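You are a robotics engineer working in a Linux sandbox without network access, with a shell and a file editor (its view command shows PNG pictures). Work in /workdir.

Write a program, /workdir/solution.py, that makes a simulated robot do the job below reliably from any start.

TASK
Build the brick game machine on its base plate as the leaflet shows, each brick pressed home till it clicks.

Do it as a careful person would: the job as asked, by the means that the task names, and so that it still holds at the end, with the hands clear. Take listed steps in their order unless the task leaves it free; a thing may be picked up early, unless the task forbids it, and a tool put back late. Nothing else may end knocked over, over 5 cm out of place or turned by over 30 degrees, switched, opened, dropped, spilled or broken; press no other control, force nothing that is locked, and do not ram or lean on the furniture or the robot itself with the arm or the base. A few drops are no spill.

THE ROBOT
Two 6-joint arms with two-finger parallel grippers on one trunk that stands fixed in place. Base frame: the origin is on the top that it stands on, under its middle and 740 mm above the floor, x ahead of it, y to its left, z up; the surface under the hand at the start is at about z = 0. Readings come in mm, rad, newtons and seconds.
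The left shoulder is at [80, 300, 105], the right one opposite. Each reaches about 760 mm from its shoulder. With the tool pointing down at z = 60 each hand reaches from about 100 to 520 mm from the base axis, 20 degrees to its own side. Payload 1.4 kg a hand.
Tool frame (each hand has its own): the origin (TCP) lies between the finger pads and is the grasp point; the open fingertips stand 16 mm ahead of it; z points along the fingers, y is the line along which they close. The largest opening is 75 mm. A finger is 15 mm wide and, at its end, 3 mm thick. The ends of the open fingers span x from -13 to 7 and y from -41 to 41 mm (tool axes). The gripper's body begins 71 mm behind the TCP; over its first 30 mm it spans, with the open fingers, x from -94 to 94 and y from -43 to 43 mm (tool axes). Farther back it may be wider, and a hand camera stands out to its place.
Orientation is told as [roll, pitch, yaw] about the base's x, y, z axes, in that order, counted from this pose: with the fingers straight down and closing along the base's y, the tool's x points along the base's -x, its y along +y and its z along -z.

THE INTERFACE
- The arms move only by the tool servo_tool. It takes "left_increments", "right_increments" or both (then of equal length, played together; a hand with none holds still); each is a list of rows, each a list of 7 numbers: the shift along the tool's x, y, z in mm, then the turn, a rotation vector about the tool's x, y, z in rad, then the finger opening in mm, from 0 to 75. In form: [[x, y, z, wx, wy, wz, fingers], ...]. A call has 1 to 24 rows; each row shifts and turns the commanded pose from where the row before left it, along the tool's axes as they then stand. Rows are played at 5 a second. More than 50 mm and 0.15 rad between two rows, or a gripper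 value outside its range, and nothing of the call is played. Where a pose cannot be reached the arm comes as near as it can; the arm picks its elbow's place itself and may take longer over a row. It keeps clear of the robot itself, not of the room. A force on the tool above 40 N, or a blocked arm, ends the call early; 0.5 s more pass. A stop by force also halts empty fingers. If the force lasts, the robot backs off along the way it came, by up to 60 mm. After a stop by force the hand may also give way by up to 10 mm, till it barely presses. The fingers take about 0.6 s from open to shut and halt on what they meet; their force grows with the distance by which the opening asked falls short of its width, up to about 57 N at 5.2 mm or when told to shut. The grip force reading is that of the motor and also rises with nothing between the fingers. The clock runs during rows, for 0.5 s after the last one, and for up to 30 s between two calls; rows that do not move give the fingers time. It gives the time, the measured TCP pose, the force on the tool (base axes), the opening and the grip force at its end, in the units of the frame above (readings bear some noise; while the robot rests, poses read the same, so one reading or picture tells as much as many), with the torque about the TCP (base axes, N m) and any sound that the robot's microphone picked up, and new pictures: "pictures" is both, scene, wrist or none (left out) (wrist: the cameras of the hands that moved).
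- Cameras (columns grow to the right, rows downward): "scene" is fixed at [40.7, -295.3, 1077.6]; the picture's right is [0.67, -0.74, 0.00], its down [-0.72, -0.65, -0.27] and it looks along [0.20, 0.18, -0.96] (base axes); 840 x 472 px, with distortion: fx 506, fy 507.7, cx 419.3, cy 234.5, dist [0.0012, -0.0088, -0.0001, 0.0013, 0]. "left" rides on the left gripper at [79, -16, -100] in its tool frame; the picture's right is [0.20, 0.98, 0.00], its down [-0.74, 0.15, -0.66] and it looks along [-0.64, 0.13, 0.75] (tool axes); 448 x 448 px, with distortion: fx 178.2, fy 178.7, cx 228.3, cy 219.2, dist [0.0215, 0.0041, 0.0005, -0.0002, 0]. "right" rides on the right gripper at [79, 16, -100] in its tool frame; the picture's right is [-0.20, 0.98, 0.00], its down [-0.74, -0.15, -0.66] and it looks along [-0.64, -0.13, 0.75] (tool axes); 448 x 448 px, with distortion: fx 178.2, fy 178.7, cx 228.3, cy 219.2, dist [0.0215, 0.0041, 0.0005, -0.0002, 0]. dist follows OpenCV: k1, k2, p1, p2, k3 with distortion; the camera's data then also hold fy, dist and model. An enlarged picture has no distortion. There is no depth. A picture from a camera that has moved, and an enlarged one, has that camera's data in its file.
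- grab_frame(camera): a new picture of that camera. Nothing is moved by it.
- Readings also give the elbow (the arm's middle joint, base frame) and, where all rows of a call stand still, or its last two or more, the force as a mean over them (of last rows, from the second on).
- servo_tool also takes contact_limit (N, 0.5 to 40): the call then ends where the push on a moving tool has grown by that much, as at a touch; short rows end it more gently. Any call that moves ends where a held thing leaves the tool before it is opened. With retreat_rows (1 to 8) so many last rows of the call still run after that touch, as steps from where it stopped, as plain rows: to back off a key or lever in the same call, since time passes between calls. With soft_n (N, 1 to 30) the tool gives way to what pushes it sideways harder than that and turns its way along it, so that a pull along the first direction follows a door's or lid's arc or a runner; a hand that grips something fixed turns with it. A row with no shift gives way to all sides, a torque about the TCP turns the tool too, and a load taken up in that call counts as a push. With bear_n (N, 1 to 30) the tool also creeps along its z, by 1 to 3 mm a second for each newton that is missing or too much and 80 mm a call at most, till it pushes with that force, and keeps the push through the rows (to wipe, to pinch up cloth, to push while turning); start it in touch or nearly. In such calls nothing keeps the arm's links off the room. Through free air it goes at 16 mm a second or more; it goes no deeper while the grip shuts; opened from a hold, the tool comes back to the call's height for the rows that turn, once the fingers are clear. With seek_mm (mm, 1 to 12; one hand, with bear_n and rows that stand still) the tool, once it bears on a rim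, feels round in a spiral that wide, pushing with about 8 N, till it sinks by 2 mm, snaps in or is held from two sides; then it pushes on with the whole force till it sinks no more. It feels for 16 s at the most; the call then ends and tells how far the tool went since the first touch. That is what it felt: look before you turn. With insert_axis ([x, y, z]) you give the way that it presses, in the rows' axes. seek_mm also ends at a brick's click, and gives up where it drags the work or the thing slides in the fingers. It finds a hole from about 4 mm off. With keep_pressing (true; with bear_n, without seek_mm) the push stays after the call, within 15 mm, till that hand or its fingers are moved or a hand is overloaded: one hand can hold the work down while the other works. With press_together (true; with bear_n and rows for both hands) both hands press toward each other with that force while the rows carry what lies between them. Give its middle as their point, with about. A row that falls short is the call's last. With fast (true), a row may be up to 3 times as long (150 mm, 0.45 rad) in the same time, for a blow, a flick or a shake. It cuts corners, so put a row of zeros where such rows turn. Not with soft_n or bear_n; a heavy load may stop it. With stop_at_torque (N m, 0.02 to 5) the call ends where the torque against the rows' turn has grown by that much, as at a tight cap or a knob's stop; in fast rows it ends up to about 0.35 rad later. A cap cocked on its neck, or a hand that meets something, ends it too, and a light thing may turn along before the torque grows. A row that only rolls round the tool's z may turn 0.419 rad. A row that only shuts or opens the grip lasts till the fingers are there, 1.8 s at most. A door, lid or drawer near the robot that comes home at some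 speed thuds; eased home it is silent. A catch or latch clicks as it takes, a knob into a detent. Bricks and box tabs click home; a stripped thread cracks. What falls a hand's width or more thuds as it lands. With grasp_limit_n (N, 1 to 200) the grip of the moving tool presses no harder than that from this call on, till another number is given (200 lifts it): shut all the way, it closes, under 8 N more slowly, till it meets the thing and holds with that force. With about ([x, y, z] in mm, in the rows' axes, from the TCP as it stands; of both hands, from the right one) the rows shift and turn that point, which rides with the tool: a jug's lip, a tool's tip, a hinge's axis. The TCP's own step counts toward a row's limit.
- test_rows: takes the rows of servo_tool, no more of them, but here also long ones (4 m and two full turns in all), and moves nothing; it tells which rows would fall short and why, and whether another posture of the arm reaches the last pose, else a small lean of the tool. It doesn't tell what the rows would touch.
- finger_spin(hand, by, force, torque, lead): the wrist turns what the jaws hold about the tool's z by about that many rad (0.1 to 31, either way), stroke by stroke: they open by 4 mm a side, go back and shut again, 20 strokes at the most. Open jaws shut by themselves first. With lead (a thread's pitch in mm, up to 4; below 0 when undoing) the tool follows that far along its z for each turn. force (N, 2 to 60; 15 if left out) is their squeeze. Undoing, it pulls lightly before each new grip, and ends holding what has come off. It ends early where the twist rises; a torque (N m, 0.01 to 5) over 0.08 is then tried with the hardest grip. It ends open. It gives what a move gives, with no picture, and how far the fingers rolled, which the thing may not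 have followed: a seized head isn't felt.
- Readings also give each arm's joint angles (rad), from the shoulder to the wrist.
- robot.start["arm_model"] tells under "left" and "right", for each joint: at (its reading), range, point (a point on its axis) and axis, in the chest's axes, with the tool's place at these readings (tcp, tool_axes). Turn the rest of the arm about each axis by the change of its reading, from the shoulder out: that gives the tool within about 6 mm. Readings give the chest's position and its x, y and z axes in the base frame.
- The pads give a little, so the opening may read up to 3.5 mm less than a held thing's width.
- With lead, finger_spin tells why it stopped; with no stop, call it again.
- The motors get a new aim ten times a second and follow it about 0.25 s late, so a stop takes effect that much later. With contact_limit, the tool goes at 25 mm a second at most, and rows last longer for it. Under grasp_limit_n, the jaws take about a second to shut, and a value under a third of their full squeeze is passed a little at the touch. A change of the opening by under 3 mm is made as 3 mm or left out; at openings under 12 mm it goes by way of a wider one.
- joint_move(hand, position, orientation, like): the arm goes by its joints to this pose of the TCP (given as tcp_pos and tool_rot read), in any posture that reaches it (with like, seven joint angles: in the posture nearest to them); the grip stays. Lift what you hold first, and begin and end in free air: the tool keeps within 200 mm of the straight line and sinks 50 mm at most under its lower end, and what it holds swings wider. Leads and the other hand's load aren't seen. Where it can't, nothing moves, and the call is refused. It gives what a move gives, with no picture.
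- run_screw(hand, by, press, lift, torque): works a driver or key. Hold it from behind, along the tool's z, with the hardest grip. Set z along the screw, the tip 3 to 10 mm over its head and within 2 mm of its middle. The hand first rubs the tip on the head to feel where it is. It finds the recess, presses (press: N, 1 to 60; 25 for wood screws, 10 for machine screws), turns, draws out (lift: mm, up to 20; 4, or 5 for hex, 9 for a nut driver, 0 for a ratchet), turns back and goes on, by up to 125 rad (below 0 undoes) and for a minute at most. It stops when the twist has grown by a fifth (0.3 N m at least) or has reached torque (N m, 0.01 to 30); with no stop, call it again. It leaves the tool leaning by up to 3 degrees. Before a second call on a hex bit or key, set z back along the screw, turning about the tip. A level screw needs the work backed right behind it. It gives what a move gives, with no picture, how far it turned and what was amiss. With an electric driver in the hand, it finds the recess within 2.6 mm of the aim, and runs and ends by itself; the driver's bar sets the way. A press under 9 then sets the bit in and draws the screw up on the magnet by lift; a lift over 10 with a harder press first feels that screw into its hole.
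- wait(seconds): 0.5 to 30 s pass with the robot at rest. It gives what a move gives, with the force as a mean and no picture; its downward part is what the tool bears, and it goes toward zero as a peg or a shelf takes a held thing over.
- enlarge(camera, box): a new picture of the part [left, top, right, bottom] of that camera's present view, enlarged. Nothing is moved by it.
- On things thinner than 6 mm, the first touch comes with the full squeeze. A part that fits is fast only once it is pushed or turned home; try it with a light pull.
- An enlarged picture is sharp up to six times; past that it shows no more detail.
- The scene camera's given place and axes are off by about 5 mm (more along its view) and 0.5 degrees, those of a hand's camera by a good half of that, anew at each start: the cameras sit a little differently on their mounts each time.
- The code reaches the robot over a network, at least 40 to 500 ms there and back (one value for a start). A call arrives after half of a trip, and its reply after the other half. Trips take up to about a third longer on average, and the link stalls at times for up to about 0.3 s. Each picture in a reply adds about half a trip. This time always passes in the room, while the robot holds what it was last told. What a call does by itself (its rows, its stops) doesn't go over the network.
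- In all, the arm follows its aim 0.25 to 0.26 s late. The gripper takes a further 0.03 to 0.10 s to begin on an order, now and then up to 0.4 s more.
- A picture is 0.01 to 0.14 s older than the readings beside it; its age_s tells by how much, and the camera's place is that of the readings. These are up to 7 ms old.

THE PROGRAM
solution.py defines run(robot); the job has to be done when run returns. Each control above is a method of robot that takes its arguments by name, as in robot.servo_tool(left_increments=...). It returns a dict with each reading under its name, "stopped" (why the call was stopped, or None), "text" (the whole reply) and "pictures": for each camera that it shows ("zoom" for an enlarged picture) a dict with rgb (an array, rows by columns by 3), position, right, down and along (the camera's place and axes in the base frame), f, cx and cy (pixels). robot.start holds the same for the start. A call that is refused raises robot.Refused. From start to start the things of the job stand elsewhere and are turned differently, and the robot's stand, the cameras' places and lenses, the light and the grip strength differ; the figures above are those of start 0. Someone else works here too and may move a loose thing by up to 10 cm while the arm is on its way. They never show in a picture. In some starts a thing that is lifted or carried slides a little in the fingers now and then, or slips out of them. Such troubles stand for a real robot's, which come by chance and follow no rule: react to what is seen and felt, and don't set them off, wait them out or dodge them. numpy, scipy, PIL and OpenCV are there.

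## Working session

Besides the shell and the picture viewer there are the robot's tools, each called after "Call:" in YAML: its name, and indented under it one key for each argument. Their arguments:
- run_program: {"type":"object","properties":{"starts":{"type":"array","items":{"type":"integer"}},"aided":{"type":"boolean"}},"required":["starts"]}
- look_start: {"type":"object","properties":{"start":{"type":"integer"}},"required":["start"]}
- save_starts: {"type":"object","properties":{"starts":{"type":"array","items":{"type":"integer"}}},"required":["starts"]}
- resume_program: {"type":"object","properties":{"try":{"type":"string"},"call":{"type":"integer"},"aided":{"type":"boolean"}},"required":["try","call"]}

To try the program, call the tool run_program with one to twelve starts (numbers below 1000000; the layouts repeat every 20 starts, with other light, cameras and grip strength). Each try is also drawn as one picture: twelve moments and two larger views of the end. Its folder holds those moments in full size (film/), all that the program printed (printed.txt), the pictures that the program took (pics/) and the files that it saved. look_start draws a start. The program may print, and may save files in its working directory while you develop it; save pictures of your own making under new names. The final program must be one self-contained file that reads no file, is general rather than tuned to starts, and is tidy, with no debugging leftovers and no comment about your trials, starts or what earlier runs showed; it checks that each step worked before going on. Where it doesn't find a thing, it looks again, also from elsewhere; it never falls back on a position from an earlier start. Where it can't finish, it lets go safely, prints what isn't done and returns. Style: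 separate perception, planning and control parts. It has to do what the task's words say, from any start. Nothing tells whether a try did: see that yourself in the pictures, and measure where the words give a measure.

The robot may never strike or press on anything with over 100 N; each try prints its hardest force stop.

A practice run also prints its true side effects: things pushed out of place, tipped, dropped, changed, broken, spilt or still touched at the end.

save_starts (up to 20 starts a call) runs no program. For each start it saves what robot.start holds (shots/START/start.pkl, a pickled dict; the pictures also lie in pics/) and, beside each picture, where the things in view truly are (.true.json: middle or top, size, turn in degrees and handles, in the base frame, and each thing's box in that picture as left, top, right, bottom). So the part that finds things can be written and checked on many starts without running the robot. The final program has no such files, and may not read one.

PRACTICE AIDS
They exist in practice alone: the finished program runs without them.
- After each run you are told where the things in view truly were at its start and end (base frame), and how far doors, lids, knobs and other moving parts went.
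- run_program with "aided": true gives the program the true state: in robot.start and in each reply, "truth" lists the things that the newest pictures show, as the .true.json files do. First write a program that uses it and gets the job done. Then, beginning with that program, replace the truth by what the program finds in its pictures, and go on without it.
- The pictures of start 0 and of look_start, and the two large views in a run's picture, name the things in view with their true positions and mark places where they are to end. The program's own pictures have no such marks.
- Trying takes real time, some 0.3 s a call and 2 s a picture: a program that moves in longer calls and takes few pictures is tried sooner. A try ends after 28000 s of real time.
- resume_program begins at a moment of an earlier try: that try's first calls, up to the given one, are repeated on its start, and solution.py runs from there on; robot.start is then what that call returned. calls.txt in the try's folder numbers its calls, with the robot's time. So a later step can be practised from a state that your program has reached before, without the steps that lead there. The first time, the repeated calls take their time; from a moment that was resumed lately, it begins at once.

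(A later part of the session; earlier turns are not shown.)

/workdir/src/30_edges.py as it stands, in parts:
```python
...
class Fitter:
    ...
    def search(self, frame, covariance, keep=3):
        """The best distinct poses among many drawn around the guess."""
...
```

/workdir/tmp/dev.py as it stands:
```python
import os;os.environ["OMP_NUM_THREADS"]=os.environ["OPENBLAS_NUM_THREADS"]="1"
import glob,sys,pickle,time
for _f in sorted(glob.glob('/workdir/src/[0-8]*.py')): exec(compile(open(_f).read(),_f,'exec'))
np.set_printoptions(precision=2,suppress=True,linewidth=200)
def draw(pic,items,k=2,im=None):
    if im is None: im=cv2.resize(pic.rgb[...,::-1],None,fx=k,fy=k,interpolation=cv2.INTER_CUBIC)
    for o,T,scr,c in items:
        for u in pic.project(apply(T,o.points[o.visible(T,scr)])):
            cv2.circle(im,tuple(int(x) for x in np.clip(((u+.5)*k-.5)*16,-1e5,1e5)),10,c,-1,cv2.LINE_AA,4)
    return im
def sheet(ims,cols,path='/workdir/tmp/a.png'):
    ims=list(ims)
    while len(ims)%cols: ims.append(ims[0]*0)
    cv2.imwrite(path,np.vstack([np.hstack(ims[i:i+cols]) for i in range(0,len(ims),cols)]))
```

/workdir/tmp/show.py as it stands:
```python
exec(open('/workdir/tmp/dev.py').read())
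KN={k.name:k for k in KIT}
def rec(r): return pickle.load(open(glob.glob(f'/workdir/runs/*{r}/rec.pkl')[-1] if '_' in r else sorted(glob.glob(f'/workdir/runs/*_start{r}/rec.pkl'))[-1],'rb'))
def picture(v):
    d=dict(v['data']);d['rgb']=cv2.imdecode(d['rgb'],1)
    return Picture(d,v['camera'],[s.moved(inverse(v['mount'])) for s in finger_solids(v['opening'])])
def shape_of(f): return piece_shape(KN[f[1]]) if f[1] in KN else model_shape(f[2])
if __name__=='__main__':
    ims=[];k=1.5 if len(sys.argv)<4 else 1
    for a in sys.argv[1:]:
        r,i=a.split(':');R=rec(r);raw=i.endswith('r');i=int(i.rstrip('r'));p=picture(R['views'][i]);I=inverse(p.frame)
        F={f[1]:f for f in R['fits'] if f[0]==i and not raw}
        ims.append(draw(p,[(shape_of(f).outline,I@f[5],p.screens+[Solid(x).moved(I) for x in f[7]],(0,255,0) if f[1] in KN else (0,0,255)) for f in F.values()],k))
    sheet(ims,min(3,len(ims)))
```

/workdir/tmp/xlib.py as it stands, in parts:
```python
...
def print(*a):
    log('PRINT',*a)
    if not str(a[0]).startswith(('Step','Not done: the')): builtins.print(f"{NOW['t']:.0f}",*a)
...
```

```bash
cd /workdir && cat > tmp/sm.py <<'EOF'
import sys,glob,re
# compact story of each try: P=pick(>relay) h=hover looks, t=touch, p=press look, C=click, X=pop, F=fingertip
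for f in sorted(sum((glob.glob(f'/workdir/runs/{a}*/dev.txt') for a in sys.argv[1:]),[])):
    o=f.split('/')[-2][:3]+'_'+f.split('start')[-1][:-8]+':'
    for l in open(f):
        t=l.split()[0][1:]
        if 'PICK' in l: o+=' '+re.search(r'#\d+',l)[0]+('L' if ' left ' in l else 'R')+('' if l.strip().endswith('None') else '>')
        elif 'HEARD' in l: o+=l.split('HEARD ')[1].strip().replace('click','C').replace('pop','X').replace(', ','')
        elif 'hover miss' in l:o+='h'
        elif ' run miss' in l or 'touch miss' in l:o+='t'
        elif 'push miss' in l:o+='p'
        elif 'rock miss' in l:o+='r'
        elif 'FINGERTIP' in l:o+='F' if 'True' in l else 'f!'
        elif 'PRINT' in l and 'Step' not in l and 'is not built' not in l:o+='{'+t+' '+l.split('PRINT ')[1].strip().replace('Setback: ','').replace('the ','')[-44:]+'}'
        elif l.strip().endswith(('look_around','search_table','find_model')):o+='('+l.split()[-1][:4]+')'
    print(re.sub(r'(?<=[LRtpr])h+(?=[t{ XC]|$)',lambda m:str(len(m[0])),o),'T',t)
EOF
python3 tmp/sm.py 026; grep -n "" runs/026_start103/dev.txt | awk -F'[][ ]' '$2>405 && $2<560' | cut -c1-150 | head -60
```

```text
026_102: #1R5tppC #2R3tppCf! #3L2tCp #4R3t4t2t1tpp5t5t1t1t1t5tpp3tCp #5R3t2tpCpX #6R4{702 LIMIT} T 702
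026_103: #1L5tppC #2L7tppC #3L14tppC #4L6t2tppCCht14t11{495 model is not where it was}X(look)(find)(sear)(look){706 LIMIT} T 706
026_108: #1R4tppC #2R4tppf! #3L7tCp #4R5tppCF #5R5tpCp #6R2tpCp #7L1tCp #8L{701 LIMIT} T 701
026_109: #1L4tCp #2L6tppCf! #3R3tppC #4L6tpCp #5R8tpp4tpCpX #6R{700 LIMIT} T 700
101:[406 c294 v109]      hover miss [-2.1   4.91  8.52 -0.25 -0.91 -0.6 ] 0.72 0.67 F [0.2 0.9 3.3] W [333.9  -4.   34.5] [ 0.  -0.3]
102:[408 c296 v110]      hover miss [-1.49  3.04  5.08 -0.32 -1.41  0.61] 0.72 0.71 F [-0.7  0.6 -1.3] W [335.9  -1.8  34.6] [-0.  -0.3]
103:[409 c298 v111]      hover miss [ 0.56  4.77  6.64 -0.79 -0.85 -0.86] 0.72 0.67 F [-0.7  0.3  0.3] W [338.6  -3.3  34.9] [ 0.  -0.2]
104:[410 c300 v112]      hover miss [-0.98 -0.49  8.06 -0.62 -0.39  0.18] 0.75 0.68 F [-2.1  2.5 -1.8] W [341.1  -1.6  34.8] [ 0.  -0.2]
105:[412 c302 v113]      hover miss [ 0.61 -0.13  8.18 -0.86  0.09 -0.53] 0.72 0.66 F [ 0.6 -4.   0.9] W [340.6  -1.2  35. ] [ 0.  -0.3]
106:[413 c304 v114]      hover miss [ 0.54 -0.48  8.06 -1.27 -0.34 -1.22] 0.73 0.66 F [-0.2 -3.8  1.3] W [341.5  -0.5  35.2] [-0.1 -0.2]
107:[417 c308 v115]      run miss [ 0.05  1.6   4.49 -0.22  1.26  0.95] 0.68 0.69 F [-2.5  2.2  2.6] W [342.2  -0.3  34.3] [-0.2 -0.2]
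108:[420 c311 v116]      hover miss [ 1.19  1.    7.76 -0.67  1.1   0.46] 0.72 0.66 F [ 0.4 -3.9 -2.2] W [343.3   0.2  34.9] [-0.1 -0.3]
109:[422 c313 v117]      hover miss [-0.06 -0.87  8.68 -0.48  0.37 -0.36] 0.74 0.65 F [-0.2 -1.4 -0.5] W [342.7  -0.4  34.1] [-0.  -0.4]
110:[426 c317 v118]      run miss [-0.1   0.23  3.63  0.3   0.78  0.74] 0.71 0.71 F [-2.5  3.9  2.3] W [342.1  -0.3  34. ] [ 0.  -0.4]
111:[429 c320 v119]      push miss [-0.05  0.38  0.43  0.61  0.99  1.16] 0.77 0.72 F [-3.3  3.6 12.9] W [340.5  -0.1  32.1] [-0.1 -0.9]
112:[430 c322 v120]      push miss [-0.15  0.41  0.45  0.6   1.06  1.32] 0.74 0.73 F [-3.8  4.  16.4] W [339.2   1.   30.6] [-0.5 -1.2]
113:[432 c323 v120] HEARD click
114:[432 c324 v121]      <gene miss [-1.85 -0.08  0.49  0.29  0.84  1.29] 0.76 0.73 F [ 0.6 -3.  17.5] W [339.4   0.6  31.4] [-0.3 -1.1]
115:[434 c326 v122]      <gene miss [-1.89 -0.09  0.52  0.31  0.8   1.08] 0.79 0.73 F [-4.1  4.2 13.3] W [339.1   1.1  31. ] [-0.5 -1.2]
116:[435 c328 v123]      <gene miss [-2.26 -0.28  0.66  0.3   1.06  0.85] 0.74 0.73 F [-5.7  4.8 12.8] W [339.1   1.1  31. ] [-0.5 -1.3]
117:[437 c329 v123] HEARD click
118:[437 c330 v124]      <gene miss [-1.99 -0.26  0.54  0.    0.74  0.68] 0.75 0.73 F [ 0.9 -4.2 16.5] W [339.1   0.5  31.5] [-0.4 -1.1]
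119:[438 c332 v125]      <gene miss [-1.3  -0.26  0.37 -0.7   0.32 -0.66] 0.73 0.73 F [ 0.7 -6.4 16.3] W [339.6   0.7  31.7] [-0.2 -1.1]
120:[440 c334 v126]      <gene miss [-1.26 -0.36  0.3  -0.45  0.5  -1.05] 0.80 0.73 F [-3.6  3.5 14.8] W [339.2   1.3  30.6] [-0.6 -1.2]
121:[442 c336 v127]      <gene miss [-1.21 -0.41  0.3  -0.41  0.44 -1.07] 0.81 0.73 F [-4.8  5.6 15.4] W [339.1   0.9  30.9] [-0.5 -1.1]
122:[443 c338 v128]      <gene miss [-1.53 -0.46  0.39 -1.    0.05 -1.76] 0.78 0.73 F [ 0.3 -6.7 16.2] W [339.7   0.9  31.1] [-0.3 -1.1]
123:[446 c342 v130]      obser miss [-1.17 -0.17  0.24 -1.    0.28 -1.01] 0.75 0.73 F [ 1.4 -5.2 -1.5] W [344.4   0.8  37.7] [ 0.5 -0. ]
124:[446 c342 v130]      hover miss [-1.17 -0.17  0.24 -1.    0.28 -1.01] 0.75 0.73 F [ 1.4 -5.2 -1.5] W [344.4   0.8  37.7] [ 0.5 -0. ]
125:[449 c345 v131]      run miss [-1.3  -0.36  0.33 -1.01  0.   -1.55] 0.82 0.74 F [ 1.  -3.8 -2.5] W [346.    1.2  40.9] [0.9 0.2]
126:[450 c347 v132]      hover miss [-1.54 -0.52  0.39 -1.01  0.11 -1.87] 0.77 0.74 F [ 1.2 -7.1  0.2] W [347.3   1.5  45.7] [1.5 0.5]
127:[452 c349 v133]      hover miss [-1.51 -0.58  0.4  -1.1  -0.02 -2.08] 0.82 0.75 F [-1.3  1.7 -2.6] W [346.9   2.6  47.7] [1.3 0.8]
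128:[453 c352 v135]      obser miss [-1.6  -0.46  0.35 -0.94  0.35 -1.67] 0.77 0.75 F [-1.3  0.4 -1.6] W [348.9   2.8  54.5] [1.5 1.3]
129:[453 c352 v135]      hover miss [-1.6  -0.46  0.35 -0.94  0.35 -1.67] 0.77 0.75 F [-1.3  0.4 -1.6] W [348.9   2.8  54.5] [1.5 1.3]
130:[455 c354 v136]      hover miss [-1.54 -0.58  0.41 -1.06  0.   -2.05] 0.81 0.73 F [ 0.1 -1.8  0.6] W [349.1   3.3  59.7] [1.5 1.7]
131:[456 c357 v138]      obser miss [-1.64 -0.46  0.36 -0.99  0.23 -1.4 ] 0.78 0.75 F [-0.2 -1.9  0.1] W [350.3   3.   66.9] [1.8 2.2]
132:[456 c357 v138]      hover miss [-1.64 -0.46  0.36 -0.99  0.23 -1.4 ] 0.78 0.75 F [-0.2 -1.9  0.1] W [350.3   3.   66.9] [1.8 2.2]
133:[458 c359 v139]      hover miss [-1.49 -0.5   0.4  -1.02 -0.02 -1.77] 0.81 0.73 F [-0.2 -3.   0.4] W [350.8   3.5  73.5] [1.9 2.6]
134:[460 c361 v140]      hover miss [-1.6  -0.66  0.43 -1.16  0.05 -2.14] 0.78 0.72 F [-1.2  0.1 -1.7] W [351.4   4.9  79.1] [1.9 2.9]
135:[461 c364 v142]      obser miss [-1.76 -0.5   0.39 -1.05  0.38 -1.68] 0.76 0.75 F [ 0.2 -2.   0.5] W [354.6   3.4  87.6] [2.  3.1]
136:[461 c364 v142]      hover miss [-1.76 -0.5   0.39 -1.05  0.38 -1.68] 0.76 0.75 F [ 0.2 -2.   0.5] W [354.6   3.4  87.6] [2.  3.1]
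137:[463 c366 v143]      hover miss [-1.66 -0.63  0.45 -1.25  0.11 -2.12] 0.78 0.73 F [ 0.6 -2.5  0.1] W [352.6   5.5  91.2] [1.7 3.5]
138:[465 c369 v145]      obser miss [-2.33 -0.47  0.55 -0.77  0.38 -0.45] 0.74 0.76 F [-0.8  1.1 -1.9] W [354.3   6.5  99.4] [1.6 3.7]
139:[465 c369 v145]      hover miss [-2.33 -0.47  0.55 -0.77  0.38 -0.45] 0.74 0.76 F [-0.8  1.1 -1.9] W [354.3   6.5  99.4] [1.6 3.7]
140:[467 c372 v147]      obser miss [-1.74 -0.6   0.38 -1.08  0.43 -1.96] 0.76 0.76 F [-1.8  2.2  0.5] W [356.6   8.5 113.3] [3. 5.]
141:[467 c372 v147]      hover miss [-1.74 -0.6   0.38 -1.08  0.43 -1.96] 0.76 0.76 F [-1.8  2.2  0.5] W [356.6   8.5 113.3] [3. 5.]
142:[468 c374 v148]      hover miss [-1.23 -0.21  0.33 -0.77 -0.03 -0.9 ] 0.79 0.73 F [ 0.6 -2.1  0.1] W [359.4   7.3 116.5] [2.6 4.8]
143:[470 c377 v150]      obser miss [-1.61 -0.51  0.33 -1.13  0.39 -2.  ] 0.80 0.76 F [-0.5  0.4  0.8] W [360.9   7.3 125.2] [2.6 5.2]
144:[470 c377 v150]      hover miss [-1.61 -0.51  0.33 -1.13  0.39 -2.  ] 0.80 0.76 F [-0.5  0.4  0.8] W [360.9   7.3 125.2] [2.6 5.2]
145:[472 c379 v151]      hover miss [-1.16 -0.22  0.31 -0.74 -0.04 -0.87] 0.75 0.73 F [ 1.4 -5.7  1.5] W [363.5   5.4 131.4] [2.7 5.2]
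146:[475 c382 v152]      run miss [-1.46 -0.41  0.39 -0.93  0.04 -1.4 ] 0.81 0.75 F [ 2.6 -5.9  0.4] W [364.3   6.7 135.5] [3.2 5.4]
147:[476 c384 v153]      hover miss [-1.62 -0.5   0.43 -0.94  0.09 -1.61] 0.79 0.74 F [ 1.  -6.9  0.9] W [364.3   7.1 139.1] [3.7 5.6]
148:[478 c387 v155]      obser miss [-1.39 -0.22  0.28 -0.81  0.34 -0.97] 0.73 0.76 F [ 0.6 -2.5  2.3] W [368.6   9.3 149.4] [4.4 5.4]
149:[478 c387 v155]      hover miss [-1.39 -0.22  0.28 -0.81  0.34 -0.97] 0.73 0.76 F [ 0.6 -2.5  2.3] W [368.6   9.3 149.4] [4.4 5.4]
150:[480 c389 v156]      hover miss [-1.42 -0.43  0.38 -0.96  0.09 -1.59] 0.78 0.74 F [ 0.3 -0.6 -0.8] W [370.3  13.6 152.8] [4.2 5.7]
151:[481 c392 v158]      obser miss [-1.41 -0.16  0.31 -0.77  0.4  -0.93] 0.77 0.74 F [-0.7  0.6 -1.4] W [372.4  13.7 161.8] [4.7 5.5]
152:[481 c392 v158]      hover miss [-1.41 -0.16  0.31 -0.77  0.4  -0.93] 0.77 0.74 F [-0.7  0.6 -1.4] W [372.4  13.7 161.8] [4.7 5.5]
153:[483 c394 v159]      hover miss [-1.42 -0.35  0.39 -0.92  0.06 -1.38] 0.77 0.73 F [ 0.5 -3.6  2.2] W [371.3  15.8 168.3] [4.8 5.8]
154:[485 c396 v160]      hover miss [-1.42 -0.44  0.39 -0.89  0.07 -1.57] 0.78 0.72 F [ 1.  -3.9  2.2] W [370.8  13.6 174.8] [5.  5.5]
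155:[486 c399 v162]      obser miss [-1.75 -0.56  0.42 -1.06  0.39 -2.06] 0.74 0.76 F [ 0.4 -1.9  0.8] W [373.7  13.8 181.3] [5.1 5.2]
156:[486 c399 v162]      hover miss [-1.75 -0.56  0.42 -1.06  0.39 -2.06] 0.74 0.76 F [ 0.4 -1.9  0.8] W [373.7  13.8 181.3] [5.1 5.2]
157:[488 c402 v164]      obser miss [-1.33 -0.34  0.3  -0.82  0.37 -1.48] 0.75 0.76 F [-1.6  1.6 -2.5] W [376.1  13.9 187.1] [5.  5.6]
158:[488 c402 v164]      hover miss [-1.33 -0.34  0.3  -0.82  0.37 -1.48] 0.75 0.76 F [-1.6  1.6 -2.5] W [376.1  13.9 187.1] [5.  5.6]
159:[490 c405 v166]      obser miss [-1.69 -0.52  0.41 -1.12  0.27 -1.83] 0.76 0.78 F [-0.1 -1.3 -0.1] W [379.   13.9 193.6] [5.4 5.3]
160:[490 c405 v166]      hover miss [-1.69 -0.52  0.41 -1.12  0.27 -1.83] 0.76 0.78 F [-0.1 -1.3 -0.1] W [379.   13.9 193.6] [5.4 5.3]
```

```bash
cd /workdir && python3 tmp/show.py 103:118 103:123 103:123r 102:86 102:88 102:92; cat > tmp/lg.sh <<'EOF'
# lg.sh RUN_START PART : log lines of that part
f=$(ls -d runs/${1%_*}*_start${1#*_} | tail -1)/dev.txt
awk -v p="#$2 " '/PICK/{on=index($0,p)>0} on' $f | sed -e 's/  */ /g' -e 's/\[ /[/g' -e 's/ miss//' | cut -c1-${3:-150}
EOF
sh tmp/lg.sh 026_108 2; sh tmp/lg.sh 026_102 4 | head -24;  sh tmp/lg.sh 026_102 5 | tail -9
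```

```text
[269 c147 v57] PICK #2 purple 2x4 brick [389. 49. 21.] y3 t1 s0.96 right cost 2.8 facing 1 pitch -0.30 studs False None
[272 c149 v58] found ['purple 2x4 brick [389. 48. 19.] y3 t1 s0.94']
[284 c160 v60] grasp err [-0.14 -0.04 -1.41 -0.11 0.21 -0.39] pulses 5 s0.77
[289 c164 v61] held 62.5 0.72 [-0.38 0.41 -1.36 0.18 -0.03 -0.44]
[295 c166 v62] appro [0.82 1.54 24.95 -0.12 -0.49 0.67] 0.61 0.83 F [5.5 4.5 1.2] W [330.1 -147.7 15.4] [0.4 -0.1]
[299 c170 v63] hover [0.94 5.46 7.18 -0.02 -0.02 -0.03] 0.58 0.82 F [-0.4 0.4 2.9] W [329.5 -146.6 15.1] [0.4 -0.3]
[301 c172 v64] hover [0.7 0.07 5.34 -0.27 -0.28 -0.03] 0.57 0.80 F [-0.2 0.4 -0.1] W [330.3 -147.2 15.4] [0.3 -0.3]
[302 c174 v65] hover [0.01 0.63 7.96 0.11 0.17 -0.02] 0.59 0.80 F [-1.2 -0.4 -0.7] W [330.6 -148. 15.3] [0.5 -0.1]
[304 c176 v66] hover [-1.04 0.13 8.16 -0.13 0.43 0.08] 0.59 0.79 F [-0.8 -2. -0.8] W [330.7 -148. 15.1] [0.4 -0.1]
[306 c178 v67] run [-0.09 0.02 3.53 -0.39 -0.32 0.18] 0.58 0.80 F [-3.9 -2.3 1.5] W [330.2 -148. 15.1] [0.5 -0.1]
[312 c183 v68] push [-0.01 -0.05 0.81 -0.78 -0.97 0.06] 0.58 0.80 F [-6.5 -2.9 19.7] W [328.4 -149.3 11.3] [1.2 -0.5]
[314 c185 v69] push [-0.02 -0.09 0.82 -0.78 -0.97 0.12] 0.59 0.80 F [-5.4 -5.2 24.8] W [327.7 -149.2 9.9] [1.4 -0.6]
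[316 c187 v70] <gene [0. 0.04 0.52 -0.63 -0.72 0.07] 0.57 0.79 F [0.3 1.5 24.9] W [327.2 -149.8 11.6] [1. -0.5]
[318 c189 v71] <gene [-0.01 -0.13 0.63 -0.66 -0.67 0.09] 0.57 0.81 F [-5.6 -3.8 22.6] W [327.4 -149.3 10.4] [1.7 -0.5]
[320 c191 v72] <gene [-0.01 -0.06 0.61 -0.58 -0.72 0.04] 0.56 0.79 F [-5.6 -3.8 23.3] W [327.7 -149. 10.6] [2.1 -0.5]
[321 c193 v73] <gene [0.01 0.05 0.56 -0.27 -0.95 0.03] 0.57 0.80 F [-0.5 0.5 23.9] W [327.6 -149.5 11.6] [1. -0.5]
[323 c195 v74] <gene [-0.03 -0.18 0.14 -0.27 -0.19 0.02] 0.58 0.80 F [1.5 1.5 23.6] W [327. -148.9 12. ] [1.2 -0.4]
[325 c197 v75] <gene [0.02 -0.14 0.08 -0.31 -0.27 -0.04] 0.58 0.80 F [-6.5 -2.4 21.7] W [327.3 -149.5 10.3] [1.6 -0.8]
[327 c199 v76] <gene [-0.02 -0.05 0.09 -0.19 -0.21 0.03] 0.59 0.79 F [-8. -3. 22.3] W [327.7 -149.1 10.2] [1.8 -0.8]
[329 c201 v77] <gene [-0.03 -0.27 0.21 -0.31 -0.23 -0.04] 0.58 0.81 F [-0.2 -0.7 24.6] W [327. -148.5 11.3] [1.1 -0.4]
[335 c205 v77] SEATED purple 2x4 brick click False
[406 c259 v80] FINGERTIP purple 2x4 brick False
[406 c259 v80] PRINT Step 2: the purple 2x4 brick is on
[443 c268 v85] PICK #4 black 2x2 brick [332. -10. 18.] y82 t1 s0.89 right cost 1.9 facing 3 pitch -0.30 studs False None
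[451 c271 v86] found ['black 2x2 brick [333. -9. 20.] y82 t0 s0.92']
[461 c281 v88] grasp err [1.64 0.13 1.53 -0.37 0.23 -0.47] pulses 4 s0.76
[466 c285 v89] held 30.7 0.71 [0.3 -1.17 2.01 -0.27 0.15 -0.37]
[469 c287 v90] appro [-0.9 7.78 27.55 0.73 0.21 -0.63] 0.57 0.72 F [4.2 5.2 4.3] W [325.7 -113.9 33.9] [-0.1 -0.4]
[474 c291 v91] hover [0.25 4.96 6.81 0.12 0.03 0.54] 0.70 0.63 F [1.6 -0.4 3.9] W [325.3 -113. 34.3] [-0.1 -0.3]
[476 c293 v92] hover [0.96 0.15 7.26 -0.57 -0.49 0.11] 0.67 0.65 F [-1.2 -1.6 -0.3] W [326.1 -113.6 34.3] [-0.1 -0.2]
[478 c295 v93] hover [0.4 -0.47 7.29 -0.72 -0.39 -0.38] 0.67 0.65 F [-3.1 -1. -2.1] W [325.9 -113.5 34.3] [-0.1 -0.2]
[480 c297 v94] run [0.09 1.62 4.6 0.49 -0.01 -0.02] 0.61 0.65 F [-3.7 -1.5 1.3] W [325.9 -114.1 34.3] [-0. -0.3]
[483 c300 v95] hover [0.95 0.75 10.18 -0.5 -0.68 -0.72] 0.62 0.65 F [2.9 3.2 -1.5] W [326.1 -113.8 34.3] [-0.1 -0.2]
[485 c302 v96] hover [0.07 -0.87 6.56 -0.78 -0.01 0.02] 0.65 0.65 F [-1.3 -0.8 -1.1] W [326.3 -113.9 34.2] [-0.1 -0.3]
[487 c304 v97] hover [-0.06 -1.04 6.27 -0.8 -0.07 0.8 ] 0.69 0.66 F [-1.8 -0.5 -1.3] W [326.7 -114.3 34.2] [0. -0.2]
[489 c306 v98] hover [-0.09 -0.12 6.15 -0.6 -0.23 0.25] 0.69 0.66 F [-1.2 -1.3 -0.4] W [327.3 -113.5 34.4] [-0.1 0.1]
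[491 c308 v99] run [-0.34 1.54 4.46 0.36 0.11 0.46] 0.61 0.64 F [-3.1 -2.5 1. ] W [327.4 -113.5 34.4] [-0. 0.1]
[494 c311 v100] hover [0.31 -0.34 9.43 -0.98 -0.61 0.41] 0.65 0.65 F [2.7 1.5 -1.5] W [327.6 -113.7 34.3] [-0.1 0.1]
[496 c313 v101] hover [0.5 -0.87 9. -1.18 -0.56 -0.46] 0.68 0.65 F [0. 0.1 1.3] W [327.3 -113.5 34.3] [-0.2 -0.1]
[498 c315 v102] run [0.03 1.86 4.83 0.46 0.37 -1.1 ] 0.63 0.65 F [-2.3 -1. 2.1] W [327.3 -113.4 34.3] [-0.2 -0. ]
[501 c317 v103] hover [0.22 -0.38 6.83 -0.64 -0.29 -0.56] 0.68 0.65 F [1.9 2.7 -0.3] W [327. -113.4 34.2] [-0.2 -0.1]
[504 c320 v104] run [-0.1 0.38 3.89 -0.08 0.05 -0.4 ] 0.65 0.65 F [-1.5 -1.3 2.8] W [327. -113.6 34.3] [-0.2 -0.1]
[508 c323 v105] push [-0.06 1.58 4.6 0.48 0.31 -0.59] 0.60 0.65 F [-2.7 -2.5 13.6] W [326.5 -113.4 33.7] [-0.1 -0.2]
[510 c325 v106] push [0.09 1.75 4.74 0.51 0.08 -0.96] 0.65 0.65 F [-3.9 -2.7 16.9] W [326.2 -112.9 33.4] [-0. -0.2]
[514 c329 v107] hover [0.87 0.65 10.58 -0.36 -0.62 -0.95] 0.61 0.66 F [2.9 2.6 -0.5] W [327.1 -113.3 34.3] [-0.2 -0. ]
[516 c331 v108] hover [0.45 -1.25 7.62 -1.13 -0.4 0.5 ] 0.67 0.65 F [-0.6 -1.6 0.7] W [327.1 -113.8 34.2] [-0.1 -0.2]
[518 c333 v109] hover [0.93 -1.23 7.48 -1.12 -0.62 -0.17] 0.66 0.66 F [-0.2 1.5 -0.1] W [328.1 -113.8 34.5] [-0.1 0. ]
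[648 c447 v149] hover [-0.45 -2.01 8.26 -0.23 2.25 -1.36] 0.49 0.66 F [1.2 1.6 -1.5] W [329.5 -92. 34.5] [-0.4 -0.7]
[650 c449 v150] hover [-0.5 -0.82 8.95 -0.62 0.85 0.71] 0.50 0.68 F [-2. -0.2 -0.4] W [333.7 -91.2 34.1] [-0.5 -0.6]
[654 c452 v151] run [0.34 -0.28 3.79 -0.61 -0.92 0.05] 0.47 0.67 F [-3.8 -1.7 0.1] W [333.9 -92.3 33.8] [-0.5 -0.6]
[656 c454 v152] push [0.61 -1.27 4.85 -5.45 -1.16 1.76] 0.50 0.68 F [-3.7 -1.7 4.6] W [333.9 -92.4 33.7] [-0.5 -0.7]
[658 c455 v152] HEARD click
[658 c456 v153] push [0.41 0.31 0.23 0.56 -1.33 0.59] 0.51 0.68 F [-4.3 -1. 9.9] W [333.6 -93. 33.6] [-0.3 -0.6]
[664 c460 v153] HEARD pop
[664 c460 v153] SEATED purple 1x2 brick click True
[664 c460 v153] PRINT Step 4: the purple 1x2 brick is on
```

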